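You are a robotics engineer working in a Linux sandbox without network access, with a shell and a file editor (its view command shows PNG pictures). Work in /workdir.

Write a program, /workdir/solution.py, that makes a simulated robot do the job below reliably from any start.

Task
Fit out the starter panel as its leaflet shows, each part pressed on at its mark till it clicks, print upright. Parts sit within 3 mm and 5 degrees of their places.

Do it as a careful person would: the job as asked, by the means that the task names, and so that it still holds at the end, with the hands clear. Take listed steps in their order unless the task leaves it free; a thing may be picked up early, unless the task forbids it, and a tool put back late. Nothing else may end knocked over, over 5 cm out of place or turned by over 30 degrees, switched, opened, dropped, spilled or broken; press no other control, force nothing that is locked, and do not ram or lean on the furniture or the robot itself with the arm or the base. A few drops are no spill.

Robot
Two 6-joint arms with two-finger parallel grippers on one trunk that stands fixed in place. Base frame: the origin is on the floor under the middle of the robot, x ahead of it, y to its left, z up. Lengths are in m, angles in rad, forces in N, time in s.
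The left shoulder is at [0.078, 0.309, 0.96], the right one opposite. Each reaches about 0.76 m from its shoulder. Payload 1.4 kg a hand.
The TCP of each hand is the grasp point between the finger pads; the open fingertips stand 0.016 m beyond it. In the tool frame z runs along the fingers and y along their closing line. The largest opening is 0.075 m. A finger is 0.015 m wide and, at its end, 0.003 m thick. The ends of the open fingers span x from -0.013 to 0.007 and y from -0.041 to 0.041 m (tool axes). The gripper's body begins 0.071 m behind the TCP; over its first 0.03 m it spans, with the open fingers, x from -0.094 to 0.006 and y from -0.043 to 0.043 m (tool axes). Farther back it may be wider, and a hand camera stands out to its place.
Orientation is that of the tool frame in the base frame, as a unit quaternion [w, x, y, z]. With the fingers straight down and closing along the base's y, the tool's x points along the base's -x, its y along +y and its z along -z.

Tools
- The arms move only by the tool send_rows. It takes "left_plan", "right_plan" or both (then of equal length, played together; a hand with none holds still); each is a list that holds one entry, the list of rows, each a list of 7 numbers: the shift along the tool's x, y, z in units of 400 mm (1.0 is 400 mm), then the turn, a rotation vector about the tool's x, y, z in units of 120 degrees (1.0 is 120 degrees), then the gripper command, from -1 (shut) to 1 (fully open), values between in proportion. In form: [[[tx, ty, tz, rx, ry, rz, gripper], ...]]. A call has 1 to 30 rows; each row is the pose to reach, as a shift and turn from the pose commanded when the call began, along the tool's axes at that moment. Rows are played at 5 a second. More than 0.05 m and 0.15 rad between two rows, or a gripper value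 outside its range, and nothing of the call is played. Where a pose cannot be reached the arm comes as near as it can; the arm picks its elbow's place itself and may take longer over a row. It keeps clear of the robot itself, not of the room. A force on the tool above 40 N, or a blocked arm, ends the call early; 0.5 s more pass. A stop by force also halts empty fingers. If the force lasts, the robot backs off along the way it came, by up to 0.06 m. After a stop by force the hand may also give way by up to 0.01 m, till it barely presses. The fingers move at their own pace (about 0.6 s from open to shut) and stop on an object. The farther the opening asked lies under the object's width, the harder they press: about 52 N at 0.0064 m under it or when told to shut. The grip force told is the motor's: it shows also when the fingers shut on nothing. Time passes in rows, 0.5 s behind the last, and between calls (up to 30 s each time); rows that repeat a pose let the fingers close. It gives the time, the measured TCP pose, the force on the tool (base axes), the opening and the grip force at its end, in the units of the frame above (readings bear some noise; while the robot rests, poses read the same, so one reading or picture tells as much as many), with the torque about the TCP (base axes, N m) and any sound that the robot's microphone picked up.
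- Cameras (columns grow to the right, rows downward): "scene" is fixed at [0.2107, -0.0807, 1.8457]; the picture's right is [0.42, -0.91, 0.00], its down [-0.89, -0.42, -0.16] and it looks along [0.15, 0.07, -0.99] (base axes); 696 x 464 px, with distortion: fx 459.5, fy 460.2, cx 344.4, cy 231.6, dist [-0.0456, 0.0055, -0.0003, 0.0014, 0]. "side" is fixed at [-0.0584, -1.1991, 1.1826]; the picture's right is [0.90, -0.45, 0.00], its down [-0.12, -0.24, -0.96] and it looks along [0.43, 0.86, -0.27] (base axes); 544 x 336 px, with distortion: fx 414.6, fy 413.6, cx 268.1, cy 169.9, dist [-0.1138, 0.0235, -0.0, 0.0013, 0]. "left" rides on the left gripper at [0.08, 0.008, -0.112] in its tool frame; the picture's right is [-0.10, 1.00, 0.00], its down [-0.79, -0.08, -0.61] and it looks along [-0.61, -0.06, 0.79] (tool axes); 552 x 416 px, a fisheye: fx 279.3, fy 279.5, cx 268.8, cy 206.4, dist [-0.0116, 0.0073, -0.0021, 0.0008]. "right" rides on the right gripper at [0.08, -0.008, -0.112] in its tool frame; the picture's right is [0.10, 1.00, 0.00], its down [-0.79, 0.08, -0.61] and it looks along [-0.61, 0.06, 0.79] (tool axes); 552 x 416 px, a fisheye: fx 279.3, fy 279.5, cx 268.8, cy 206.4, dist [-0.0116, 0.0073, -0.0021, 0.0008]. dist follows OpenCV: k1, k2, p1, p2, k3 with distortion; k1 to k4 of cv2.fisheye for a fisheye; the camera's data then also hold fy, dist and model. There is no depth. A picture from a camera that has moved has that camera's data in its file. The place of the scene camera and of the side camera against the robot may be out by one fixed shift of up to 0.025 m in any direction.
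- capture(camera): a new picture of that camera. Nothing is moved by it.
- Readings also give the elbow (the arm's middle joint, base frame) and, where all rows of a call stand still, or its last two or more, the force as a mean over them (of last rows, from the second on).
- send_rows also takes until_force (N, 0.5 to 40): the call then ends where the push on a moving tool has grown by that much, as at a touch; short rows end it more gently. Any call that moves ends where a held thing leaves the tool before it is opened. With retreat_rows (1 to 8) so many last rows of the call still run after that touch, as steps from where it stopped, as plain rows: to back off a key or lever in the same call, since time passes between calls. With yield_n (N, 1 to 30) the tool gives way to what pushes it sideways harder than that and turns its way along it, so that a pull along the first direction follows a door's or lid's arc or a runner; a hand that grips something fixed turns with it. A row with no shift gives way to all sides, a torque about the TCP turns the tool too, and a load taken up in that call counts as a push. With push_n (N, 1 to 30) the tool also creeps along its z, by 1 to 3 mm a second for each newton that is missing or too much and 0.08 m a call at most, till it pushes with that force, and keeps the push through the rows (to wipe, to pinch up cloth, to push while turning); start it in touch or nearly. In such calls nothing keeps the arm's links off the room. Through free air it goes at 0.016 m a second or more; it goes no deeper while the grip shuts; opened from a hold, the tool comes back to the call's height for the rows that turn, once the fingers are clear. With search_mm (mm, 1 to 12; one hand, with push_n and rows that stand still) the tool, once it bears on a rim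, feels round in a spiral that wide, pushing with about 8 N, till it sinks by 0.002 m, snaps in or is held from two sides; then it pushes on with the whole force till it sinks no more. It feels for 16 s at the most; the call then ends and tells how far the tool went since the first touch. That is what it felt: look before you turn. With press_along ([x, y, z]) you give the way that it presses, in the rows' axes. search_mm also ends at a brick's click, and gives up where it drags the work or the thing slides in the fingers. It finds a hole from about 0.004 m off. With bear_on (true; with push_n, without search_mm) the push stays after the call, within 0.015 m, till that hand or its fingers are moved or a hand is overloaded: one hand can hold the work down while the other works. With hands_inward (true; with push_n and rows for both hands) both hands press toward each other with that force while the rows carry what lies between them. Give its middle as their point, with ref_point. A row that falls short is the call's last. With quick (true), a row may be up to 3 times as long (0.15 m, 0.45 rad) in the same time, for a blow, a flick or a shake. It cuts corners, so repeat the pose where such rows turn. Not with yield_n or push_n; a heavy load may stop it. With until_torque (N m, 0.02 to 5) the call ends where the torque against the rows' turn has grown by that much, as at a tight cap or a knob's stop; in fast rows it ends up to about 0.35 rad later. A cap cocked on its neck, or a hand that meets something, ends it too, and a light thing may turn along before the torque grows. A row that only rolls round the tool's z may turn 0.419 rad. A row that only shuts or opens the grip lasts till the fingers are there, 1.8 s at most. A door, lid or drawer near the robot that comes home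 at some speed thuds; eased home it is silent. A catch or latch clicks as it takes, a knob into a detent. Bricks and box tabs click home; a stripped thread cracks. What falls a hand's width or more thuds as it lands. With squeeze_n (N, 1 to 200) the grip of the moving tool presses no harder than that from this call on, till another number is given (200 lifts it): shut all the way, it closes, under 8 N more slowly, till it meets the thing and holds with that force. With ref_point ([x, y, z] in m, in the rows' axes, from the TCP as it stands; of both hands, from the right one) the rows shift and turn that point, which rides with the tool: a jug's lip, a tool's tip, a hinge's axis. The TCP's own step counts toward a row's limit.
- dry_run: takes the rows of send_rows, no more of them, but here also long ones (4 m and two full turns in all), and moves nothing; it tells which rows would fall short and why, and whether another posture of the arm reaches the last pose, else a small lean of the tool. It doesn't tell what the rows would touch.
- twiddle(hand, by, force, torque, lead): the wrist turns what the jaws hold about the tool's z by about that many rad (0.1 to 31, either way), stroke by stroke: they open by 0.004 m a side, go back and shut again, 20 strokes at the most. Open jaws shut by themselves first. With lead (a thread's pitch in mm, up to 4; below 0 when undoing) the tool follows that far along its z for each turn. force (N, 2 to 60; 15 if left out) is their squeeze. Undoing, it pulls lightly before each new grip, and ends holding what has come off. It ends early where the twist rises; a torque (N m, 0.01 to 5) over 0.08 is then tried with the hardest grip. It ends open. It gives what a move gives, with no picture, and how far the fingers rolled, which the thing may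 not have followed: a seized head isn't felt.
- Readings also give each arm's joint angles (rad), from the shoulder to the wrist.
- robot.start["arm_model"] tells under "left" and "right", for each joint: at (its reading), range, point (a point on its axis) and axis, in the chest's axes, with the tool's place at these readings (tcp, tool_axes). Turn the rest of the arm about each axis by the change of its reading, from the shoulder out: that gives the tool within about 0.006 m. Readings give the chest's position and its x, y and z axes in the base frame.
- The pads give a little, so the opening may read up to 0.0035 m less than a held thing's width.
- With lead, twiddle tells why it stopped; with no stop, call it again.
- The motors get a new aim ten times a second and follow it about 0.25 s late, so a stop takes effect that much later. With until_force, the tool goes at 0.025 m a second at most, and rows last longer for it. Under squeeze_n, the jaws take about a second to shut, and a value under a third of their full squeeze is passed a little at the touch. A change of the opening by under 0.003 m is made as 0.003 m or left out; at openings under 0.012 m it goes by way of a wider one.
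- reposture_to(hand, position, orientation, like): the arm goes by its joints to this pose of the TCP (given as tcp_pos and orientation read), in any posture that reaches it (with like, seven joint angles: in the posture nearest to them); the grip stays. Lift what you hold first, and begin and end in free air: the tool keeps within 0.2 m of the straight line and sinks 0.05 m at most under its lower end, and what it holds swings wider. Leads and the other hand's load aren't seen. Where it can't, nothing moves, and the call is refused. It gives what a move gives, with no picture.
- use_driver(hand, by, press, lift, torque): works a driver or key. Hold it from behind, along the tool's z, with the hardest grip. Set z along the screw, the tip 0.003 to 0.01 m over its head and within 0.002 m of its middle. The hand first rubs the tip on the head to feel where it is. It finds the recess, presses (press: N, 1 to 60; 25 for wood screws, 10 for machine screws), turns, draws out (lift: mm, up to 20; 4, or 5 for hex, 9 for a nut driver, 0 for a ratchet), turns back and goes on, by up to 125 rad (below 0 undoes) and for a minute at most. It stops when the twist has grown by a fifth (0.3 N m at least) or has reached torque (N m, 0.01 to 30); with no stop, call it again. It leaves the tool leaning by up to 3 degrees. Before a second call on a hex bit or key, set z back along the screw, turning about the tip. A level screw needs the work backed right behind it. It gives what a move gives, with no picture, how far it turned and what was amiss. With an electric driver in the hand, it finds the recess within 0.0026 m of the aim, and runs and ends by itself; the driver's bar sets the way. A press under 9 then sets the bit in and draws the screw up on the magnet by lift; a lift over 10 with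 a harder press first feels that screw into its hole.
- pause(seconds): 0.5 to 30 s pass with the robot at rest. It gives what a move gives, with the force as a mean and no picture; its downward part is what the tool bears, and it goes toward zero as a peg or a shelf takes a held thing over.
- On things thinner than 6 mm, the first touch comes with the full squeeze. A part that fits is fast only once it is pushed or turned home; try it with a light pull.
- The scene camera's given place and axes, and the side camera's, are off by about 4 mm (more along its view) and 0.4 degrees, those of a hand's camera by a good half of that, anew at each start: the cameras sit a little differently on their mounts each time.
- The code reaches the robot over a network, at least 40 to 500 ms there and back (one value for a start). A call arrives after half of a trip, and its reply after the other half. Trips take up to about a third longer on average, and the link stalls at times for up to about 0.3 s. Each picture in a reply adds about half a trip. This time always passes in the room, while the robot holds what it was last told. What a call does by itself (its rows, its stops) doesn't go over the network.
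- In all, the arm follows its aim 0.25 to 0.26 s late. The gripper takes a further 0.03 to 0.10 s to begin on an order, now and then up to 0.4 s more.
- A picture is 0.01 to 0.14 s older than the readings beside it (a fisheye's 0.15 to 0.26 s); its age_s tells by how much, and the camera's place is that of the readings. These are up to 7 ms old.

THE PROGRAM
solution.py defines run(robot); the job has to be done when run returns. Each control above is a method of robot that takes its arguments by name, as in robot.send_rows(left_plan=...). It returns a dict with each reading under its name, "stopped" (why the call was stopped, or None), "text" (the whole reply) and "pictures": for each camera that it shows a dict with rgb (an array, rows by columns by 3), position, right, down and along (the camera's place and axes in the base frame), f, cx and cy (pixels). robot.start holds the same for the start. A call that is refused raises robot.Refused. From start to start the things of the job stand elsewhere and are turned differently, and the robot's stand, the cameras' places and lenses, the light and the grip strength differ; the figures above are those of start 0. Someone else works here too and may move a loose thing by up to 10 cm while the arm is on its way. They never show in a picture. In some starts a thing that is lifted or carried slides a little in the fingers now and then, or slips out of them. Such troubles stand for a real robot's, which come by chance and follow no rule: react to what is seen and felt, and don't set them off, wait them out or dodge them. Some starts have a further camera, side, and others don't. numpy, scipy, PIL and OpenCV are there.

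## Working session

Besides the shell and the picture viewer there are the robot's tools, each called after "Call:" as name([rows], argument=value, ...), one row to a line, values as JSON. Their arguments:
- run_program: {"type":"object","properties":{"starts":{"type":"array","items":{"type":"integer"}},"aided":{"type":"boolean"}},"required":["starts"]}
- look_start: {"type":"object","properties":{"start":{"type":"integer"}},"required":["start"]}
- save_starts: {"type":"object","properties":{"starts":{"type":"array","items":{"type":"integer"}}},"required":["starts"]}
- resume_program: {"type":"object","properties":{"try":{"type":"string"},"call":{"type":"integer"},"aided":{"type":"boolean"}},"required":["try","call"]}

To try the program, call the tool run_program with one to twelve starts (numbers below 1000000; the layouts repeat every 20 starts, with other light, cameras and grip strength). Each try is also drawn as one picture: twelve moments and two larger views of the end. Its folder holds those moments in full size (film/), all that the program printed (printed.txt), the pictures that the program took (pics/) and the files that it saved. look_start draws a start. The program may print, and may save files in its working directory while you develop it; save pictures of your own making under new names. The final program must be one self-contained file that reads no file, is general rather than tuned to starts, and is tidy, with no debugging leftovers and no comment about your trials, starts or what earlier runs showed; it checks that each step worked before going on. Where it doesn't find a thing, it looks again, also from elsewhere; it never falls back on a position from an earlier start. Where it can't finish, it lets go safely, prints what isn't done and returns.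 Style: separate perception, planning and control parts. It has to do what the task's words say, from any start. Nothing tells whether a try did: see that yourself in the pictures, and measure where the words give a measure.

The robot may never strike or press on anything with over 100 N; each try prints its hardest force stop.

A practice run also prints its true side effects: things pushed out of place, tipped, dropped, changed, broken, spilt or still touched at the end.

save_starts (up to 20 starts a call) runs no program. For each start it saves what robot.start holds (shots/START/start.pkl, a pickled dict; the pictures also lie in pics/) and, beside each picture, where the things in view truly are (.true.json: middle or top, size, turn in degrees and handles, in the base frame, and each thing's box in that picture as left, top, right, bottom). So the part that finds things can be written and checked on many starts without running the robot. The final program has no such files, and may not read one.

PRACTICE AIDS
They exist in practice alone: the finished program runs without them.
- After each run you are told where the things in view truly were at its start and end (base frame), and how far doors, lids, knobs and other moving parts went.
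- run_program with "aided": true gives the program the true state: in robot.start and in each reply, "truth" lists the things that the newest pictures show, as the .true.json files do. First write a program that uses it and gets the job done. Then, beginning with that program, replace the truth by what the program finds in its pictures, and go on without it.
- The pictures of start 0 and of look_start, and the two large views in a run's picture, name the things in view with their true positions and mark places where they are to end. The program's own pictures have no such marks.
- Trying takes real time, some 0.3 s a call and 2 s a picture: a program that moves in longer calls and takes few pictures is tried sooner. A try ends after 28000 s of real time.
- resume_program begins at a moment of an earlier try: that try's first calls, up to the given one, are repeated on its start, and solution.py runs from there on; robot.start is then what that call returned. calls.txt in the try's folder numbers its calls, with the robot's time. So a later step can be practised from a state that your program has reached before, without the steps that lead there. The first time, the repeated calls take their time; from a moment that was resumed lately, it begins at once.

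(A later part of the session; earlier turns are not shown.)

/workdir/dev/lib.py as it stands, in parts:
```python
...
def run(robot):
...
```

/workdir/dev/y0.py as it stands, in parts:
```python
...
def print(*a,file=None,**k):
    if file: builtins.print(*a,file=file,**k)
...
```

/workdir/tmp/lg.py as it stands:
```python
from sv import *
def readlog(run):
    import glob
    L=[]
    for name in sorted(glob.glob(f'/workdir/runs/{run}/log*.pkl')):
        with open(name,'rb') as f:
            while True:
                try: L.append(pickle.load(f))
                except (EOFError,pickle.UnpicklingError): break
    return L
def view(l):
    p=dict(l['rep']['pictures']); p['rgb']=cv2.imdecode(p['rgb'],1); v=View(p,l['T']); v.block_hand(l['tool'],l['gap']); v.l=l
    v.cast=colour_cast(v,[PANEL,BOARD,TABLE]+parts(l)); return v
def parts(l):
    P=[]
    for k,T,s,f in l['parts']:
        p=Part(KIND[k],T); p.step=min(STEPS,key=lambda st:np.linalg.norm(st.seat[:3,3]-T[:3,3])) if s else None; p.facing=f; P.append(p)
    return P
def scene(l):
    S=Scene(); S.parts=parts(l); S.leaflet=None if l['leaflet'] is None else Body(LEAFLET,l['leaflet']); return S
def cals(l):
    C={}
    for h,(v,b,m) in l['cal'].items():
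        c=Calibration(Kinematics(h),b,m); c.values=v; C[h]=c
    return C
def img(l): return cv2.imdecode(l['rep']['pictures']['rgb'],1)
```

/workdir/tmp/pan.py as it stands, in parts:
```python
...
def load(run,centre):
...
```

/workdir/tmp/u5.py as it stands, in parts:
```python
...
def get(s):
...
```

```bash
cd /workdir/tmp; cp -r ../src ../old/src_027; python u5.py 027 | cut -c1-190; grep -h -c SILENT ../runs/027*/out.txt | tr '\n' ' '; grep -n "SETBACK\|BLAME\|RELOCATE\|DEAD\|pop\|SILENT\|HIGHER" ../runs/027*/out.txt | cut -c13-170
```

```text
attempt 0 184 / 209
attempt 1 15 / 24
attempt 2 5 / 9
attempt 3 0 / 4
attempt 4 0 / 0
(-1, -0.65) [('L', 0, 0), ('R', 6, 6)]
(-0.65, -0.45) [('L', 0, 0), ('R', 12, 16)]
(-0.45, -0.25) [('L', 0, 0), ('R', 38, 41)]
(-0.25, -0.08) [('L', 0, 0), ('R', 28, 32)]
(-0.08, 0.08) [('L', 39, 41), ('R', 9, 10)]
(0.08, 0.3) [('L', 18, 21), ('R', 0, 0)]
(0.3, 1) [('L', 2, 2), ('R', 0, 0)]
140  0R0 #241 z-0.5,0.0 cL b0.0 | -0,-0,8 > -0,5,16 | 1,4,7 1,4,6 1,4,6 1,4,6 t1 y-1 no
140  1R0 #353 z-0.4,-0.0 cL b0.0 | 0,-0,11 > 1,5,15 | 1,3,6 2,3,6 2,3,6 2,3,6 t2 y-1 no
140  4R0 #629 z-0.1,-0.0 cL b0.0 | -1,1,11 > -1,4,11 | -1,2,6 -1,2,6 -1,2,6 -1,2,6 t2 y0 no
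140  4R1 #663 z-0.1,-0.0 cL b0.0 | -2,1,10 > -1,2,6 | -1,2,6 -1,2,6 -1,2,6 -1,2,6 t1 y0 no
140  7R0 #810 z-0.4,-0.0 cL b0.0 | 0,1,10 > 0,-1,6 | 0,-1,4 1,-1,1 2,-1,-0 2,-1,-0 t0 y0 no
145  2L0 #203 z0.3,-0.0 cL b0.0 | -0,2,11 > 1,3,6 | 1,3,6 1,3,6 1,3,7 1,3,6 t1 y0 no
145  2L1 #235 z0.3,-0.0 cL b0.0 | -0,2,11 > -0,4,7 | -0,4,6 -0,4,6 -0,4,6 -0,4,6 t1 y0 no
145  7R0 #517 z-0.0,-0.0 cR b0.0 | 2,-1,7 > 2,1,2 | 2,1,1 2,1,1 3,-0,1 3,-0,1 t1 y0 no
145  8L0 #636 z0.0,-0.0 cL b0.0 | 0,2,11 > 0,3,8 | 0,3,6 0,3,6 0,3,6 0,3,6 t0 y0 no
145 13L0 #1097 z-0.0,0.0 cL b0.0 | -2,1,11 > -2,-0,4 | -2,-0,-0 -2,-0,-0 -2,-0,-0 -2,-0,-0 t1 y0 no
145 14R0 #1178 z-0.3,0.0 cR b0.0 | 1,2,9 > -0,3,5 | -0,3,5 -0,3,5 -0,3,5 -0,3,5 t1 y0 no
153  1R0 #225 z-0.2,-0.0 cL b0.0 | 0,-0,12 > 1,-0,10 | 1,-1,7 1,-2,7 1,-2,7 1,-2,7 t1 y2 no
153  1R1 #253 z-0.2,-0.0 cL b-3.4 | 1,2,12 > 1,2,7 | 1,2,7 1,2,6 1,2,6 1,2,6 t2 y2 no
155  2R0 #269 z-0.6,0.0 cL b | 1,1,10 > 1,3,9 | 2,3,6 2,3,6 3,3,6 t4 y-3 no
155 10L0 #847 z0.1,-0.0 cL b0.0 | -0,1,10 > -0,3,8 | -0,3,6 -0,3,6 -0,3,6 -0,3,6 t3 y1 no
158  7R0 #714 z-0.1,-0.0 cR b0.0 | 0,1,11 > 1,-0,8 | 1,-0,1 1,-0,1 1,-0,1 1,-0,1 t1 y0 no
166  4R0 #516 z-0.6,0.0 cR b0.0 | 2,1,11 > 3,-0,4 | 3,-0,1 3,-0,1 3,-0,0 3,-0,0 t0 y0 no
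166 15L0 #1187 z0.4,-0.0 cL b0.0 | -3,1,12 > -4,2,9 | -4,2,7 -4,2,7 -4,2,7 -4,2,7 t0 y0 no
166 15L1 #1206 z0.4,-0.0 cL b0.0 | -4,1,10 > -4,4,8 | -4,4,7 -4,4,7 -4,3,7 -4,3,7 t0 y0 no
166 15L2 #1229 z0.4,-0.0 cL b0.0 | -2,0,9 > -2,4,10 | -2,3,7 -2,3,7 -2,3,7 -2,3,7 t0 y0 no
166 15L3 #1248 z0.4,-0.0 cL b0.0 | -4,0,9 > -4,3,8 | -4,2,7 -4,2,7 -4,2,7 -4,2,7 t0 y0 no
166 15L0 #1291 z0.4,-0.0 cL b0.0 | -4,1,9 > -4,2,7 | -4,2,7 -4,2,7 -4,2,7 -4,2,7 t1 y1 no
166 15L1 #1320 z0.4,-0.0 cL b0.0 | -4,1,9 > -4,5,10 | -4,4,7 -4,4,7 -4,4,7 -4,4,7 t1 y0 no
166 15L2 #1353 z0.4,-0.0 cL b0.0 | -3,1,10 > -2,3,7 | -2,3,7 -2,3,7 -2,3,7 -2,3,7 t1 y0 no
166 15L3 #1373 z0.4,-0.0 cL b0.0 | -4,0,11 > -4,3,10 | -4,2,7 -4,2,7 -4,2,7 -4,2,7 t1 y1 no
175  3R0 #392 z-0.5,-0.0 cL b0.0 | 0,-0,8 > 0,3,12 | 0,2,6 1,3,6 1,3,6 1,3,5 t3 y-3 no
175 14L0 #1053 z0.3,-0.0 cR b0.0 | -0,2,10 > -2,2,5 | -2,2,5 -2,2,5 -2,2,5 -2,2,5 t1 y-2 no
175 14L1 #1088 z0.3,-0.0 cR b0.0 | -1,4,10 > -3,4,5 | -3,4,5 -3,4,5 -3,4,5 -3,4,5 t1 y-2 no
175 14L2 #1105 z0.3,-0.0 cR b0.0 | -1,4,9 > -2,4,5 | -2,4,5 -2,4,5 -2,4,5 -2,4,5 t0 y0 no
175 14L3 #1138 z0.3,-0.0 cR b0.0 | -4,4,8 > -3,3,7 | -4,3,5 -4,3,5 -4,3,5 -4,3,5 t1 y0 no
175 14L0 #1180 z-0.0,0.0 cL b0.0 | -4,5,9 > -7,3,5 | -7,3,5 -6,3,5 -6,3,5 -6,4,5 t1 y0 no
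175 14L1 #1199 z-0.0,0.0 cL b0.0 | -5,4,9 > -7,4,5 | -7,4,5 -7,4,5 -7,4,5 -7,4,5 t1 y0 no
175 14L2 #1216 z-0.0,0.0 cL b0.0 | -3,4,10 > -4,3,5 | -4,3,5 -4,3,5 -4,3,5 -4,3,5 t1 y0 no
175 14L3 #1234 z-0.0,0.0 cL b0.0 | -5,4,9 > -7,3,5 | -7,3,5 -7,3,5 -7,3,5 -7,3,5 t1 y0 no
176  3R0 #301 z-0.4,0.0 cL b0.0 | 0,-0,11 > -1,2,10 | 0,2,7 0,2,7 0,2,7 0,2,6 t0 y-1 no
176  7R0 #525 z-0.1,0.0 cR b0.0 | 1,1,12 > 1,2,9 | 3,-0,1 3,-0,1 3,-0,1 3,-0,1 t1 y0 no
0 0 0 0 0 0 0 0 0 0 0 0 start140/out.txt:7:  SETBACK the wide breaker doesn't show in the hand as it was taken
start140/out.txt:26:  SETBACK the right arm fell short: stopped in row 6 (right hand): the held thing left the tool; the commanded pose is now the measured on
start140/out.txt:47:  SETBACK the right arm fell short: stopped in row 4 (right hand): the held thing left the tool; the commanded pose is now the measured on
start140/out.txt:123:f15.6 15.8    HIGHER [-8.1 -3.8  1.3 30.7  2.  25.5] 0.0442
start140/out.txt:344:  SETBACK the right arm fell short: out of reach
start140/out.txt:388:  SETBACK the right arm fell short: out of reach
start140/out.txt:500:  SETBACK the right arm fell short: stopped in row 20 (right hand): the held thing left the tool; the commanded pose is now the measured 
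start145/out.txt:204:  SETBACK the left arm fell short: stopped in row 5 (left hand): the held thing left the tool; the commanded pose is now the measured one
start145/out.txt:348:f2.7   SETBACK the grey terminal isn't where it was
start145/out.txt:373:f6.0 6.4 6.4 6.5 6.5 f2.7   SETBACK something is in the way of the right hand
start145/out.txt:389:  SETBACK the blue terminal isn't where it was
start145/out.txt:504:3.1 1.5    HIGHER [-0.3  0.5 -5.9  2.2  4.2 -7.1] 0.047
start155/out.txt:96:  SETBACK the right arm fell short: stopped in row 5 (right hand): the arm was blocked; the commanded pose is now the measured one
start155/out.txt:175:f0.4   SETBACK the relay socket isn't where it was
start155/out.txt:477:f1.0   SETBACK the contact block can't be taken that way after all
start156/out.txt:320:  DEAD END
start158/out.txt:6:f1.5   SETBACK the fingers didn't shut on the wide breaker as they should
start158/out.txt:14:f8.4 8.6 8.1 8.0 8.0 f1.7   SETBACK something is in the way of the left hand
start158/out.txt:24:  SETBACK the wide breaker doesn't show in the hand as it was taken
start158/out.txt:115:  SETBACK the narrow breaker doesn't show in the hand as it was taken
start158/out.txt:186:  SETBACK the timer doesn't show in the hand as it was taken
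start158/out.txt:479:f0.6   SETBACK the left arm fell short: out of reach
start160/out.txt:7:  SETBACK the wide breaker doesn't show in the hand as it was taken
start160/out.txt:124:f0.4   SETBACK the fingers didn't shut on the timer as they should
start160/out.txt:251:  SETBACK the right arm fell short: out of reach
start160/out.txt:264:f1.1   SETBACK the right arm fell short: out of reach
start163/out.txt:9:  SETBACK the left arm fell short: stopped in row 6 (left hand): the held thing left the tool; the commanded pose is now the measured one
start163/out.txt:404:f0.9   SETBACK the end stop isn't where it was
start163/out.txt:425:1.6 2.1 3.9 1.8 1.9 1.1    HIGHER [ 0.1 -0.6 -4.1 -0.8  4.6  1.1] 0.0472
start163/out.txt:437:  SETBACK the right arm fell short: stopped in row 7 (right hand): the held thing left the tool; the commanded pose is now the measured o
start166/out.txt:82:f6.5 6.8 6.1 6.1 6.0 f0.5   SETBACK something is in the way of the left hand
start166/out.txt:126:f5.9 6.2 5.8 5.7 5.6 f1.5   SETBACK something is in the way of the left hand
start166/out.txt:149:  SETBACK the relay socket isn't where it was
start166/out.txt:541:f2.8   SETBACK the orange relay didn't click
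start166/out.txt:602:f1.3   SETBACK the orange relay didn't click
start175/out.txt:320:  SETBACK the right arm fell short: stopped in row 12 (right hand): the held thing left the tool; the commanded pose is now the measured 
start175/out.txt:439:  SETBACK the contact block can't be taken that way after all
start175/out.txt:512:f3.5   SETBACK the contact block didn't click
start175/out.txt:570:f5.5   SETBACK the contact block didn't click
start176/out.txt:325:  DEAD END
```

```bash
cd /workdir/tmp && cat > x4.py <<'E'
import subprocess,pickle,numpy as np,sys
np.set_printoptions(precision=1,suppress=True,linewidth=200)
for R in sys.argv[1:]:
    subprocess.run(['python','w1.py',R]); A=[a for a in pickle.load(open('att2.pkl','rb')) if a['F'] and a['k']==0 and a['step']<14]
    for h in 'lr':
        S=[a for a in A if a['hand']==h]
        at=np.array([a['at'][:3] for a in S]); lo=np.array([a['low'][:3] for a in S]); F=np.array([a['F'][0][:3] for a in S])
        print(R,h,len(S),'at',at.mean(0),at.std(0),'low',lo.mean(0),lo.std(0),'stirred',F.mean(0),F.std(0),'caught',(F[:,2]<4.5).mean().round(2),'high',(F[:,2]>8.5).mean().round(2))
E
python x4.py 022 027; cat > x5.py <<'E'
from u5 import *
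for R in sys.argv[1:]:
    A=[a for r in sorted(os.listdir('../runs')) if r[:3]==R for a in get(r)]
    for h in 'LR':
        rows=[]
        for a in A:
            if a['hand']!=h or a['k'] or a['step']>13 or not a['tr']: continue
            T=a['tr']; pr=[t for t in T if np.any(t['tq']) and t['nudge']]
            pre=[t for t in T if not np.any(t['tq']) and (not pr or t['n']<pr[0]['n'])]
            if len(pre)<4 or not pr: continue
            rows.append(np.r_[T[0]['d'],pre[-3]['d'],pre[-2]['d'],pre[-1]['d'],pr[0]['d']])
        rows=np.array(rows); print(R,h,len(rows))
        for k,n in enumerate(('at','low','half','stirred','F12')): print('   ',n,rows[:,3*k:3*k+3].mean(0),rows[:,3*k:3*k+3].std(0),'z<6: %.2f  6..7.5: %.2f  >7.5: %.2f'%((rows[:,3*k+2]<5.5).mean(),((rows[:,3*k+2]>=5.5)&(rows[:,3*k+2]<7.5)).mean(),(rows[:,3*k+2]>=7.5).mean()))
E
python x5.py 022 027
```

```text
022 l 106 at [-0.  -0.1  0.1] [0.6 0.6 1.1] low [-0.  -0.3  5.6] [0.7 0.5 0.8] stirred [ 1.  -0.3  6.6] [0.8 0.6 0.8] caught 0.03 high 0.01
022 r 66 at [0.3 0.1 0.3] [0.4 0.6 0.7] low [ 1.1 -0.3  5.4] [0.9 0.6 1.2] stirred [1.1 0.4 6. ] [0.7 0.4 1.2] caught 0.11 high 0.02
027 l 64 at [ 0.1 -0.2 -0. ] [0.5 0.7 1.4] low [ 0.4 -0.3  5.3] [0.9 0.6 1. ] stirred [1.  0.1 6.4] [1.  0.8 1.1] caught 0.06 high 0.05
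027 r 105 at [ 0.3 -0.1  0.1] [0.5 0.8 1.2] low [ 0.8 -0.4  5.5] [0.8 0.6 1.3] stirred [0.4 0.7 7.1] [0.7 1.2 1.9] caught 0.06 high 0.16
022 L 99
    at [ -3.1  -4.3   9.7] [  9.0  14.3   1.3] z<6: 0.01  6..7.5: 0.02  >7.5: 0.97
    low [ -3.6  -5.0   6.7] [  9.1  14.5   0.8] z<6: 0.07  6..7.5: 0.78  >7.5: 0.15
    half [ -3.6  -5.0   6.8] [  9.1  14.5   0.9] z<6: 0.06  6..7.5: 0.76  >7.5: 0.18
    stirred [ -3.5  -4.8   6.8] [  9.2  14.5   0.9] z<6: 0.06  6..7.5: 0.78  >7.5: 0.16
    F12 [ -3.6  -5.0   4.0] [  9.1  14.5   1.0] z<6: 0.99  6..7.5: 0.01  >7.5: 0.00
022 R 66
    at [ -1.8  -1.6  10.1] [  7.0  11.1   1.1] z<6: 0.00  6..7.5: 0.00  >7.5: 1.00
    low [ -1.3  -2.9   6.6] [  7.1  11.0   1.3] z<6: 0.20  6..7.5: 0.59  >7.5: 0.21
    half [ -1.6  -3.0   6.7] [  7.0  11.0   1.1] z<6: 0.12  6..7.5: 0.70  >7.5: 0.18
    stirred [ -1.5  -2.7   6.7] [  7.0  11.0   1.3] z<6: 0.15  6..7.5: 0.65  >7.5: 0.20
    F12 [ -0.2  -2.8   2.5] [  7.2  10.9   2.0] z<6: 0.98  6..7.5: 0.00  >7.5: 0.02
027 L 63
    at [  0.0   0.9   9.7] [  0.7   0.7   1.4] z<6: 0.00  6..7.5: 0.11  >7.5: 0.89
    low [ -0.2   0.2   6.7] [  0.8   0.5   0.9] z<6: 0.06  6..7.5: 0.79  >7.5: 0.14
    half [ -0.2   0.2   6.6] [  0.7   0.6   0.9] z<6: 0.08  6..7.5: 0.79  >7.5: 0.13
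    stirred [ -0.1   0.4   6.7] [  0.8   0.9   0.9] z<6: 0.08  6..7.5: 0.76  >7.5: 0.16
    F12 [ -0.1   0.3   3.2] [  0.8   0.8   1.3] z<6: 0.94  6..7.5: 0.06  >7.5: 0.00
027 R 94
    at [ -0.1   0.8   9.8] [  0.8   0.9   1.4] z<6: 0.00  6..7.5: 0.04  >7.5: 0.96
    low [  0.2  -0.1   6.7] [  0.9   0.6   1.3] z<6: 0.09  6..7.5: 0.68  >7.5: 0.23
    half [  0.3  -0.3   7.4] [  1.0   1.0   2.1] z<6: 0.09  6..7.5: 0.52  >7.5: 0.39
    stirred [  0.1   0.7   7.5] [  0.8   1.2   2.1] z<6: 0.09  6..7.5: 0.50  >7.5: 0.41
    F12 [  0.1   0.2   2.5] [  0.9   0.7   1.9] z<6: 0.93  6..7.5: 0.07  >7.5: 0.00
```

```bash
cd /workdir/runs && sed -n 470,545p 027_start166/out.txt | grep -v "^   F[123][0-9]" | cut -c1-190; echo; sed -n 436,600p 027_start175/out.txt | grep -v "^   F[123][0-9]\| at \[.*\] [0-9.]*$\|low \[" | cut -c1-190
```

```text
f0.5 f2.0     #1119 m0.60 e2.0      confirm orange relay 0.68 moved 3.4 8.2
f0.6 0.7     #1121 m0.59 e0.7      confirm orange relay 0.66 moved 1.6 3.6
f1.3 1.3    gap 26.2 of 26.6
f1.5     #1125 m0.60 e1.0      load ['0.79', '0.79', '0.80'] [-0.8  0.1 -0.5  3.1 -2.  -1.5]
   then False 18.8 [ 200.2 -161.4    2.4] z [ 0.1  0.  -1. ]
f1.2 f1.4 1.4     #1128 m0.74 e1.2   at [ 0.4 -1.1  0.8  0.5  4.7 -5. ] 1.5
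f1.1     #1134 m0.72 e1.1      confirm orange relay 0.75 moved 1.7 1.5
STEP 15 orange relay left down cost 16.3 at [ 188.  -170.4    2.5] up [-1.  0.  0.] z [ 0.7  0.1 -0.7] pad [-5.7  0.  36.5] y [ 0. -1.  0.] # 1134 cpu 138 min 49
f2.3 f1.6     #1139 m0.85 e2.1      confirm orange relay 0.73 moved 1.6 1.6
f2.3 2.3     #1141 m0.78 e1.3      confirm orange relay 0.62 moved 0.3 1.2
f1.4 1.5    gap 26.2 of 26.6
f2.2     #1145 m0.87 e1.4      load ['0.85', '0.86', '0.97'] [-0.7  0.1 -0.5 -1.9  0.3  2.9]
   then False 10.9 [-300.   -30.    -7.8] z [ 0.7  0.2 -0.7]
f4.3 f0.8 0.9     #1150 m0.78 e0.6   at [ 0.3  0.6 -0.3  0.4 -1.1  2.2] 0.7
f1.7     #1156 m0.66 e1.1      confirm orange relay 0.79 moved 1.7 2.2
STEP 15 orange relay left press cost 8.2 at [-295.7  -34.5   12.8] up [-0.  0.  1.] z [ 0.3  0.1 -0.9] pad [ 0.   0.  31.5] y [0. 1. 0.] # 1156 cpu 139 min 50
f2.6     #1159 m0.66 e1.8      confirm orange relay 0.54 moved 0.4 2.4
f3.4 3.3 3.2 1.3     #1163 m0.69 e0.9      confirm orange relay 0.65 moved 1.6 2.0
f1.0 1.1    gap 26.2 of 26.6
f1.7     #1167 m0.64 e1.1      load ['0.82', '0.85', '0.92'] [-0.4  0.1 -0.  -1.1 -3.4  2.1]
   then True 8.9 [41.8 72.  24.2] z [ 0.4 -0.  -0.9]
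f7.4     #1169 m0.77 e4.5      load ['0.82', '0.88', '0.93'] [-0.3 -0.   1.   0.8 -4.6 -0.8]
      confirm relay socket 0.00 moved 0.0 0.0
   goal [-1.8  0.1  0.   0.   0.  10. ] leeway inf
f4.1 4.1 3.9 1.3     #1173 m0.87 e0.6   at [-1.7  1.9  0.   4.2  1.   5. ] 2.6
f3.2 1.8 1.2 2.1 1.4 1.4 0.9 1.0     #1181 m0.89 e0.4   at [ -0.5   0.6   1.6  13.1   3.6 -16.8] 1.2
1.2 1.1 0.8 0.9 0.7     #1186 m0.91 e0.5   at [  0.4   0.    2.    8.   -0.5 -10.1] 0.9
0.8     #1187 m0.90 e0.3   at [  0.5  -0.1   2.    8.   -1.2 -10. ] 1.0
   low [  0.2  -0.4   7.    2.9   2.9 -11.8]
    #1196 m0.90 e2.2   stuck [ 0.5  1.5  5.  -1.7 -0.2 -8.7] bias 0.0
f4.4    pull 15 rose 19.2
f2.5     #1199 m0.84 e1.6      load ['0.90', '0.92', '0.93'] [-0.1 -0.   0.2  1.  -1.3 -1.1]
      confirm relay socket 0.00 moved 0.0 0.0
   goal [-1.8  0.1  0.   0.   0.  10. ] leeway inf
f1.8 1.6     #1201 m0.85 e1.0   at [ 0.9 -0.8 -0.5  4.2  3.3 -4.7] 1.3
f1.9 1.7 1.2 0.9 0.6     #1206 m0.90 e0.7   at [ 0.2 -0.2  0.7  3.5  4.7 -5.6] 0.6
   low [ 1.1 -1.   3.8 -2.   1.5 -7.6]
    #1216 m0.89 e1.9   stuck [ 0.4  3.4  5.1  5.6 -0.7 -4.3] bias 0.0
f2.8    pull 15 rose 17.5
f1.8     #1219 m0.81 e3.3      load ['0.92', '0.93', '0.94'] [-0.1 -0.1  0.2  0.3 -0.1 -0. ]
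      confirm relay socket 0.00 moved 0.0 0.0
   goal [-1.8  0.1  0.   0.   0.  10. ] leeway inf
f0.8 1.0     #1221 m0.86 e0.9   at [ 0.5  2.7  1.2  3.5 -1.7 -0. ] 3.0
f1.4 1.5 1.0 1.0 0.9 0.9 1.1 0.8     #1229 m0.89 e0.5   at [ -0.   -0.4  -0.8   2.4   4.5 -14.3] 0.7
   low [  0.3  -0.6   4.8  -2.    5.5 -14.6]
    #1238 m0.90 e1.8   stuck [  2.    2.6   4.9   1.5   3.3 -13.7] bias 0.0
f0.7    pull 15 rose 15.2
f2.9     #1241 m0.81 e2.6      load ['0.92', '0.93', '0.93'] [-0.1  0.   0.2  0.7 -3.2 -1. ]
      confirm relay socket 0.00 moved 0.0 0.0
   goal [-1.8  0.1  0.   0.   0.  10. ] leeway inf
f1.8 1.8     #1243 m0.84 e1.0   at [ 0.5  1.9 -1.   1.1  2.3  1.5] 2.2
f1.3 0.9 0.9 0.9 0.4     #1248 m0.89 e0.8   at [-0.4 -0.3 -1.1  0.2  0.6 -7.3] 0.5
   low [-0.5 -1.1  3.1 -8.1  3.7 -8.4]
    #1257 m0.91 e1.9   stuck [ 0.6  1.9  4.7 -9.1 -0.1 -9. ] bias 0.0
f0.5    pull 15 rose 15.4
f2.8   SETBACK the orange relay didn't click
    #1261 m0.82 e2.3      load ['0.94', '0.94', '0.94'] [-0.1 -0.   0.1  0.4 -0.1 -0.4]
f4.4 f2.4 2.5 2.0     #1265 m0.64 e1.6   at [  0.6   2.   -0.3   4.8 -16.5   2.7] 2.2
f1.9     #1271 m0.58 e0.5      confirm orange relay 0.66 moved 2.3 1.9
STEP 15 orange relay left press cost 11.5 at [-225.8  -33.4   12.2] up [-0.  0.  1.] z [ 0.4  0.  -0.9] pad [ 0.   0.  31.5] y [0. 1. 0.] # 1271 cpu 141 min 56

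   SEATED end stop [   -0.      0.     -0.     -5.6    -0.5 -3132.6]
STEP 14 contact block right press cost 7.9 at [230.  111.4   8.6] up [0. 0. 1.] z [ 0.1  0.3 -1. ] pad [  0.  -13.5  11.9] y [-1. -0. -0.] # 991 cpu 192 min 45
f7.7     #993 m0.71 e1.0      confirm contact block 0.70 moved 2.3 1.1
  SETBACK the contact block can't be taken that way after all
  SEARCH [231.3 112.9   7.4] []
f2.1     #995 m0.78 e0.7f1.2     #998 m0.75 e0.2f1.9     #1000 m0.82 e0.7f2.6     #1002 m0.81 e1.7f5.0     #1004 m0.70 e1.0      confirm contact block 0.67 moved 2.2 0.9
      confirm orange relay 0.54 moved 1.0 0.9
STEP 14 contact block right down cost 8.3 at [230.1 111.4   8.3] up [-0.  0.  1.] z [-0.4  0.1 -0.9] pad [ 0.   0.  19.3] y [0. 1. 0.] # 1004 cpu 194 min 46
f3.7     #1007 m0.71 e0.8      confirm contact block 0.80 moved 0.4 0.8
f1.2 1.2     #1009 m0.69 e0.6      confirm contact block 0.80 moved 0.4 0.7
f1.6 1.6    gap 45.2 of 46.0
f2.0     #1013 m0.73 e1.5      load ['0.77', '0.75', '0.79'] [  0.1   0.4   0.2   5.2 -10.    0.8]
   then False 6.2 [ 180.  -165.    -7.8] z [-0.  -0.4 -0.9]
f1.0     #1025 m0.71 e0.8      confirm contact block 0.80 moved 2.4 1.5
STEP 14 contact block left press cost 3.7 at [ 180.7 -170.6    8.1] up [-0. -0.  1.] z [ 0.   0.3 -1. ] pad [ 0.   0.  19.3] y [ 0. -1.  0.] # 1025 cpu 195 min 46
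f2.0 f2.4     #1030 m0.76 e2.1      confirm contact block 0.74 moved 0.1 0.6
f1.6 1.7     #1032 m0.77 e1.0      confirm contact block 0.79 moved 0.2 0.4
f1.2 1.3    gap 45.2 of 46.0
f3.8     #1036 m0.75 e2.1      load ['0.85', '0.86', '0.86'] [-0.9 -0.  -0.2  1.2  2.1 -1.1]
   then True 2.7 [-61.8 -72.   74.4] z [ 0.3 -0.  -1. ]
f2.0     #1040 m0.85 e2.0      load ['0.85', '0.86', '0.85'] [-0.1  0.1  0.2 -1.3 -4.   2.2]
      confirm contactor 0.73 moved 1.7 2.8
   goal [ -1.8   1.3   0.    0.    0.  -52.4] leeway inf
    #1062 m0.89 e0.5   stuck [ -0.9   0.5   3.3 -10.   -7.1   7.3] bias 0.0
f0.5    pull 15 rose 15.2
f3.2     #1065 m0.85 e1.2      load ['0.87', '0.84', '0.84'] [ 0.   0.1 -0.1 -2.9 12.7 -1.1]
      confirm contactor 0.77 moved 0.1 0.5
   goal [ -1.7   1.3   0.    0.    0.  -44.6] leeway inf
    #1097 m0.87 e1.8   stuck [ -2.    1.7   3.1 -17.   -3.9   8.7] bias 0.0
f1.3    pull 15 rose 14.5
f1.9     #1100 m0.85 e0.9      load ['0.83', '0.83', '0.85'] [-0.   0.  -0.1 -1.4 12.4 -2. ]
      confirm contactor 0.68 moved 2.6 2.9
   goal [-3.2  3.5  0.   0.   0.   5.2] leeway inf
    #1115 m0.91 e0.5   stuck [-0.1  0.2  3.1 -6.3  0.1  2.7] bias 0.0
f0.9    pull 15 rose 14.3
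f1.2     #1118 m0.85 e0.9      load ['0.87', '0.87', '0.87'] [ 0.  -0.  -0.1  0.6 10.9 -0. ]
      confirm contactor 0.77 moved 0.6 0.2
   goal [-3.8  3.7  0.   0.   0.   3.2] leeway inf
    #1147 m0.91 e0.6   stuck [ -0.7  -1.5   3.  -12.7  -3.8   1.4] bias 0.0
f0.4    pull 15 rose 14.6
f3.5   SETBACK the contact block didn't click
f2.3     #1152 m0.81 e0.8      load ['0.90', '0.90', '0.90'] [ 0.1  0.  -0.2 -0.2 11.7 -0.3]
f0.6     #1163 m0.64 e0.9      confirm contact block 0.81 moved 1.5 1.3
STEP 14 contact block left press cost 3.6 at [-228.   -34.4    8. ] up [-0. -0.  1.] z [ 0. -0. -1.] pad [ 0.   0.  19.3] y [0. 1. 0.] # 1163 cpu 198 min 51
f1.6     #1166 m0.78 e1.6      confirm contact block 0.83 moved 0.4 0.4
f1.9 1.8     #1168 m0.71 e1.1      confirm contact block 0.86 moved 0.3 0.0
f1.2 1.2    gap 45.2 of 46.0
f2.7     #1172 m0.77 e0.8      load ['0.88', '0.87', '0.87'] [ 0.   0.1  0.5  0.9 -3.9 -2. ]
   then True 2.7 [-61.8 -72.   74.4] z [-0.  0. -1.]
f3.4     #1175 m0.85 e0.9      load ['0.88', '0.88', '0.89'] [-0.1 -0.  -0.1 -0.7 14.3 -0.1]
      confirm contactor 0.27 moved 1.0 0.7
   goal [-3.8  3.7  0.   0.   0.   3.2] leeway inf
    #1189 m0.83 e1.5   stuck [-1.6 -0.3  3.5 -9.   8.6  2.4] bias 0.0
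f2.8    pull 15 rose 17.7
f1.1     #1192 m0.84 e1.0      load ['0.87', '0.87', '0.87'] [ 0.  -0.   0.1  0.4  0.3  1. ]
      confirm contactor 0.28 moved 0.9 0.7
   goal [-3.8  3.7  0.   0.   0.   3.2] leeway inf
    #1208 m0.83 e1.2   stuck [ -2.2   0.5   3.3 -10.5   3.2   2.2] bias 0.0
f4.3    pull 15 rose 17.7
f1.3     #1211 m0.84 e1.1      load ['0.87', '0.87', '0.87'] [-0.   0.  -0.  -1.1  0.3 -0.6]
      confirm contactor 0.29 moved 1.2 0.8
   goal [-3.8  3.7  0.   0.   0.   3.2] leeway inf
    #1225 m0.83 e0.6   stuck [  0.7  -0.6   3.2 -13.8   9.4  -0.8] bias 0.0
f0.2    pull 15 rose 15.1
f4.0     #1228 m0.85 e1.2      load ['0.86', '0.86', '0.86'] [-0.   0.   0.1 -0.9 -2.1 -0.2]
      confirm contactor 0.35 moved 1.1 0.9
   goal [-3.8  3.7  0.   0.   0.   3.2] leeway inf
    #1243 m0.84 e1.1   stuck [-2.3 -0.9  3.3 -7.2 13.   3.7] bias 0.0
f1.1    pull 15 rose 14.4
f5.5   SETBACK the contact block didn't click
f2.7     #1248 m0.84 e1.1      load ['0.87', '0.87', '0.87'] [-0.  -0.   0.   0.4 -1.1 -0.5]
f1.3     #1258 m0.73 e0.9      confirm contact block 0.83 moved 1.3 1.9
STEP 14 contact block left press cost 3.9 at [-229.5  -34.8    7.9] up [-0.  0.  1.] z [-0. -0. -1.] pad [ 0.   0.  11.9] y [-1. -0.  0.] # 1258 cpu 201 min 54
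f1.4     #1260 m0.71 e1.5      confirm contact block 0.83 moved 0.2 0.6
f3.2 3.2 0.9     #1263 m0.63 e0.9      confirm contact block 0.83 moved 0.5 0.3
f2.1 2.2 2.4 1.6    gap 43.5 of 43.9
f1.3     #1269 m0.71 e0.9      load ['0.85', '0.85', '0.85'] [0.4 0.2 0.1 0.4 6.6 1.5]
   then True 3.5 [-61.8 -72.   74.4] z [-0.  0. -1.]
f2.6     #1271 m0.89 e1.8      load ['0.87', '0.87', '0.87'] [ 0.2  0.  -0.2 -1.1  1.5 -0.6]
      confirm contactor 0.74 moved 4.6 1.1
   goal [-0.   0.1  0.   0.   0.   1.3] leeway inf
   !! 1289 {'heard': 'snap'} None
   click at [  0.2  -0.6 -24.6]
f1.3     #1293 m0.89 e0.9      confirm contact block 0.78 moved 1.0 0.2
   SEATED contact block [ 0.1  0.7 -0.7  0.7  3.  -0.8]
STEP 15 orange relay right down cost 14.7 at [302.6 104.9   2.3] up [-1.  0.  0.] z [ 0.4  0.6 -0.7] pad [ 0.   0.  31.5] y [ 0. -1.  0.] # 1293 cpu 202 min 56
f1.9 f2.4     #1297 m0.97 e2.0      confirm orange relay 0.84 moved 2.9 0.4
f1.9 2.0     #1299 m0.97 e0.8      confirm orange relay 0.71 moved 0.8 1.2
f2.3 2.3 1.7    gap 26.1 of 26.6
f2.4     #1304 m0.97 e1.8      load ['0.86', '0.86', '0.89'] [-0.9  0.2 -0.6  0.9  3.9 -0.5]
   then False 9.5 [ 300.  -105.    -7.8] z [-0.7  0.  -0.7]
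```

```bash
cd /workdir/tmp && cat > x6.py <<'E'
from u5 import *
import collections
for R in sys.argv[1:]:
  for r in sorted(os.listdir('../runs')):
    if r[:3]!=R: continue
    out=r
    for h in 'LR':
        rows=[]
        for a in get(r):
            if a['hand']!=h or a['step']>13 or not a['tr']: continue
            T=a['tr']; pr=[t for t in T if np.any(t['tq']) and t['nudge']]
            pre=[t for t in T if not np.any(t['tq']) and (not pr or t['n']<pr[0]['n'])]
            if len(pre)<4 or not pr: continue
            rows.append(np.r_[pre[-3]['d'],pre[-2]['d'],pre[-1]['d'],pr[0]['d']])
        if not rows: continue
        rows=np.array(rows); y0=np.median(rows[:,10])
        out+=' | %s n%d lowy>=2: %d  half dz>1.5: %d end dz>1.5: %d dy>=2: %d dy<=-2: %d rim %d'%(h,len(rows),(abs(rows[:,1]-y0)>1.5).sum(),(rows[:,5]-rows[:,2]>1.5).sum(),(rows[:,8]-rows[:,2]>1.5).sum(),(rows[:,7]-y0>1.5).sum(),(rows[:,7]-y0<-1.5).sum(),(rows[:,11]>5.5).sum())
    print(out)
E
python x6.py 022 025 027; grep -n "JOINT_STIFFNESS =" -B3 -A30 ../src/d_robot.py | head -70
```

```text
022_start61 | L n5 lowy>=2: 0  half dz>1.5: 0 end dz>1.5: 0 dy>=2: 0 dy<=-2: 0 rim 0 | R n14 lowy>=2: 1  half dz>1.5: 1 end dz>1.5: 2 dy>=2: 1 dy<=-2: 0 rim 0
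022_start62 | L n5 lowy>=2: 0  half dz>1.5: 0 end dz>1.5: 0 dy>=2: 0 dy<=-2: 0 rim 0 | R n11 lowy>=2: 0  half dz>1.5: 0 end dz>1.5: 0 dy>=2: 0 dy<=-2: 0 rim 0
022_start64 | L n9 lowy>=2: 0  half dz>1.5: 0 end dz>1.5: 0 dy>=2: 0 dy<=-2: 0 rim 0 | R n6 lowy>=2: 0  half dz>1.5: 0 end dz>1.5: 0 dy>=2: 0 dy<=-2: 0 rim 0
022_start66 | L n11 lowy>=2: 1  half dz>1.5: 0 end dz>1.5: 0 dy>=2: 0 dy<=-2: 0 rim 0 | R n14 lowy>=2: 2  half dz>1.5: 1 end dz>1.5: 1 dy>=2: 2 dy<=-2: 2 rim 4
022_start67 | L n8 lowy>=2: 0  half dz>1.5: 2 end dz>1.5: 2 dy>=2: 2 dy<=-2: 0 rim 0
022_start69 | L n9 lowy>=2: 0  half dz>1.5: 0 end dz>1.5: 0 dy>=2: 0 dy<=-2: 0 rim 0 | R n8 lowy>=2: 1  half dz>1.5: 0 end dz>1.5: 0 dy>=2: 1 dy<=-2: 0 rim 2
022_start70 | L n2 lowy>=2: 0  half dz>1.5: 0 end dz>1.5: 0 dy>=2: 0 dy<=-2: 0 rim 0 | R n12 lowy>=2: 0  half dz>1.5: 0 end dz>1.5: 0 dy>=2: 0 dy<=-2: 0 rim 0
022_start72 | L n10 lowy>=2: 0  half dz>1.5: 0 end dz>1.5: 0 dy>=2: 0 dy<=-2: 0 rim 0 | R n6 lowy>=2: 0  half dz>1.5: 0 end dz>1.5: 0 dy>=2: 0 dy<=-2: 0 rim 0
022_start76 | L n5 lowy>=2: 1  half dz>1.5: 1 end dz>1.5: 1 dy>=2: 3 dy<=-2: 0 rim 0 | R n12 lowy>=2: 2  half dz>1.5: 0 end dz>1.5: 0 dy>=2: 0 dy<=-2: 0 rim 0
022_start83 | L n13 lowy>=2: 0  half dz>1.5: 0 end dz>1.5: 0 dy>=2: 2 dy<=-2: 0 rim 1 | R n2 lowy>=2: 0  half dz>1.5: 0 end dz>1.5: 0 dy>=2: 0 dy<=-2: 0 rim 0
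022_start85 | L n13 lowy>=2: 0  half dz>1.5: 0 end dz>1.5: 1 dy>=2: 1 dy<=-2: 0 rim 0 | R n3 lowy>=2: 0  half dz>1.5: 0 end dz>1.5: 0 dy>=2: 0 dy<=-2: 0 rim 0
022_start88 | L n11 lowy>=2: 0  half dz>1.5: 0 end dz>1.5: 0 dy>=2: 0 dy<=-2: 0 rim 0 | R n9 lowy>=2: 0  half dz>1.5: 0 end dz>1.5: 0 dy>=2: 0 dy<=-2: 0 rim 0
025_start120 | L n1 lowy>=2: 0  half dz>1.5: 0 end dz>1.5: 0 dy>=2: 0 dy<=-2: 0 rim 0 | R n24 lowy>=2: 20  half dz>1.5: 4 end dz>1.5: 6 dy>=2: 13 dy<=-2: 6 rim 3
025_start136 | L n5 lowy>=2: 0  half dz>1.5: 0 end dz>1.5: 1 dy>=2: 1 dy<=-2: 0 rim 0 | R n15 lowy>=2: 1  half dz>1.5: 0 end dz>1.5: 1 dy>=2: 0 dy<=-2: 0 rim 0
027_start140 | L n1 lowy>=2: 0  half dz>1.5: 0 end dz>1.5: 0 dy>=2: 0 dy<=-2: 0 rim 0 | R n13 lowy>=2: 2  half dz>1.5: 9 end dz>1.5: 7 dy>=2: 8 dy<=-2: 0 rim 4
027_start145 | L n15 lowy>=2: 2  half dz>1.5: 1 end dz>1.5: 0 dy>=2: 3 dy<=-2: 0 rim 3 | R n4 lowy>=2: 1  half dz>1.5: 1 end dz>1.5: 0 dy>=2: 1 dy<=-2: 0 rim 0
027_start150 | L n2 lowy>=2: 0  half dz>1.5: 0 end dz>1.5: 1 dy>=2: 1 dy<=-2: 0 rim 0 | R n12 lowy>=2: 0  half dz>1.5: 0 end dz>1.5: 0 dy>=2: 1 dy<=-2: 0 rim 0
027_start153 | L n2 lowy>=2: 0  half dz>1.5: 0 end dz>1.5: 0 dy>=2: 0 dy<=-2: 0 rim 0 | R n14 lowy>=2: 0  half dz>1.5: 0 end dz>1.5: 0 dy>=2: 2 dy<=-2: 0 rim 2
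027_start155 | L n6 lowy>=2: 0  half dz>1.5: 0 end dz>1.5: 1 dy>=2: 1 dy<=-2: 0 rim 1 | R n10 lowy>=2: 0  half dz>1.5: 1 end dz>1.5: 2 dy>=2: 1 dy<=-2: 0 rim 1
027_start156 | L n7 lowy>=2: 0  half dz>1.5: 0 end dz>1.5: 0 dy>=2: 0 dy<=-2: 0 rim 0 | R n7 lowy>=2: 0  half dz>1.5: 2 end dz>1.5: 2 dy>=2: 2 dy<=-2: 0 rim 0
027_start158 | L n1 lowy>=2: 0  half dz>1.5: 0 end dz>1.5: 0 dy>=2: 0 dy<=-2: 0 rim 0 | R n14 lowy>=2: 0  half dz>1.5: 0 end dz>1.5: 0 dy>=2: 1 dy<=-2: 0 rim 0
027_start160 | L n1 lowy>=2: 0  half dz>1.5: 0 end dz>1.5: 0 dy>=2: 0 dy<=-2: 0 rim 0 | R n7 lowy>=2: 1  half dz>1.5: 1 end dz>1.5: 3 dy>=2: 2 dy<=-2: 0 rim 0
027_start163 | L n12 lowy>=2: 0  half dz>1.5: 0 end dz>1.5: 0 dy>=2: 2 dy<=-2: 0 rim 1 | R n2 lowy>=2: 0  half dz>1.5: 0 end dz>1.5: 0 dy>=2: 0 dy<=-2: 0 rim 0
027_start166 | L n11 lowy>=2: 0  half dz>1.5: 0 end dz>1.5: 0 dy>=2: 0 dy<=-2: 0 rim 0 | R n4 lowy>=2: 0  half dz>1.5: 0 end dz>1.5: 0 dy>=2: 0 dy<=-2: 0 rim 0
027_start175 | L n5 lowy>=2: 0  half dz>1.5: 0 end dz>1.5: 0 dy>=2: 0 dy<=-2: 0 rim 0 | R n10 lowy>=2: 1  half dz>1.5: 4 end dz>1.5: 3 dy>=2: 4 dy<=-2: 0 rim 1
027_start176 | L n5 lowy>=2: 0  half dz>1.5: 0 end dz>1.5: 0 dy>=2: 0 dy<=-2: 0 rim 0 | R n10 lowy>=2: 1  half dz>1.5: 0 end dz>1.5: 0 dy>=2: 2 dy<=-2: 0 rim 1
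6-
7-JOINT_LOW = np.array([-2.583, -1.536, 0.5, -1.536, 0.035, -2.059])
8-JOINT_HIGH = np.array([3.019, 2.059, 2.9, 1.536, 3.107, 2.059])
9:JOINT_STIFFNESS = np.array([80.0, 80, 80, 10, 10, 10])
10-PARKED = np.array([-0.6, 0.05, 1.6, 1.3, 1.57, 0.0])
11-FULL_GAP = 0.075
12-SHOULDER_BEAM = Shape([box("black", (-80, 160), 900, (830, 885))], spacing=1)
13-
14-
15-def spin(axis, angles):
16-    """Rotations about the x (0), y (1) or z (2) axis."""
17-    R = np.zeros(np.shape(angles) + (3, 3))
18-    a, b = (axis + 1) % 3, (axis + 2) % 3
19-    R[..., axis, axis] = 1
20-    R[..., a, a] = R[..., b, b] = np.cos(angles)
21-    R[..., b, a] = np.sin(angles)
22-    R[..., a, b] = -R[..., b, a]
23-    return R
24-
25-
26-class Kinematics:
27-    """A yaw joint, three pitch joints, a side swing and a roll."""
28-
29-    OFFSET, UPPER_ARM, FOREARM, FOREARM_BEND, WRIST = 0.02, 0.264, 0.25224, 0.24017, 0.074
30-    TCP = np.array([0.044, 0, 0.1664])
31-
32-    def __init__(self, hand):
33-        self.sign = 1 if hand == "right" else -1
34-        self.foot = np.array([0.06, -0.3 * self.sign, 0.96])
35-
36-    def chain(self, q):
37-        """The tool's pose, and a point on the axis and the axis of each joint."""
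38-        q = np.moveaxis(np.asarray(q, float), -1, 0)
39-        yaw = spin(2, self.sign * q[0])
```

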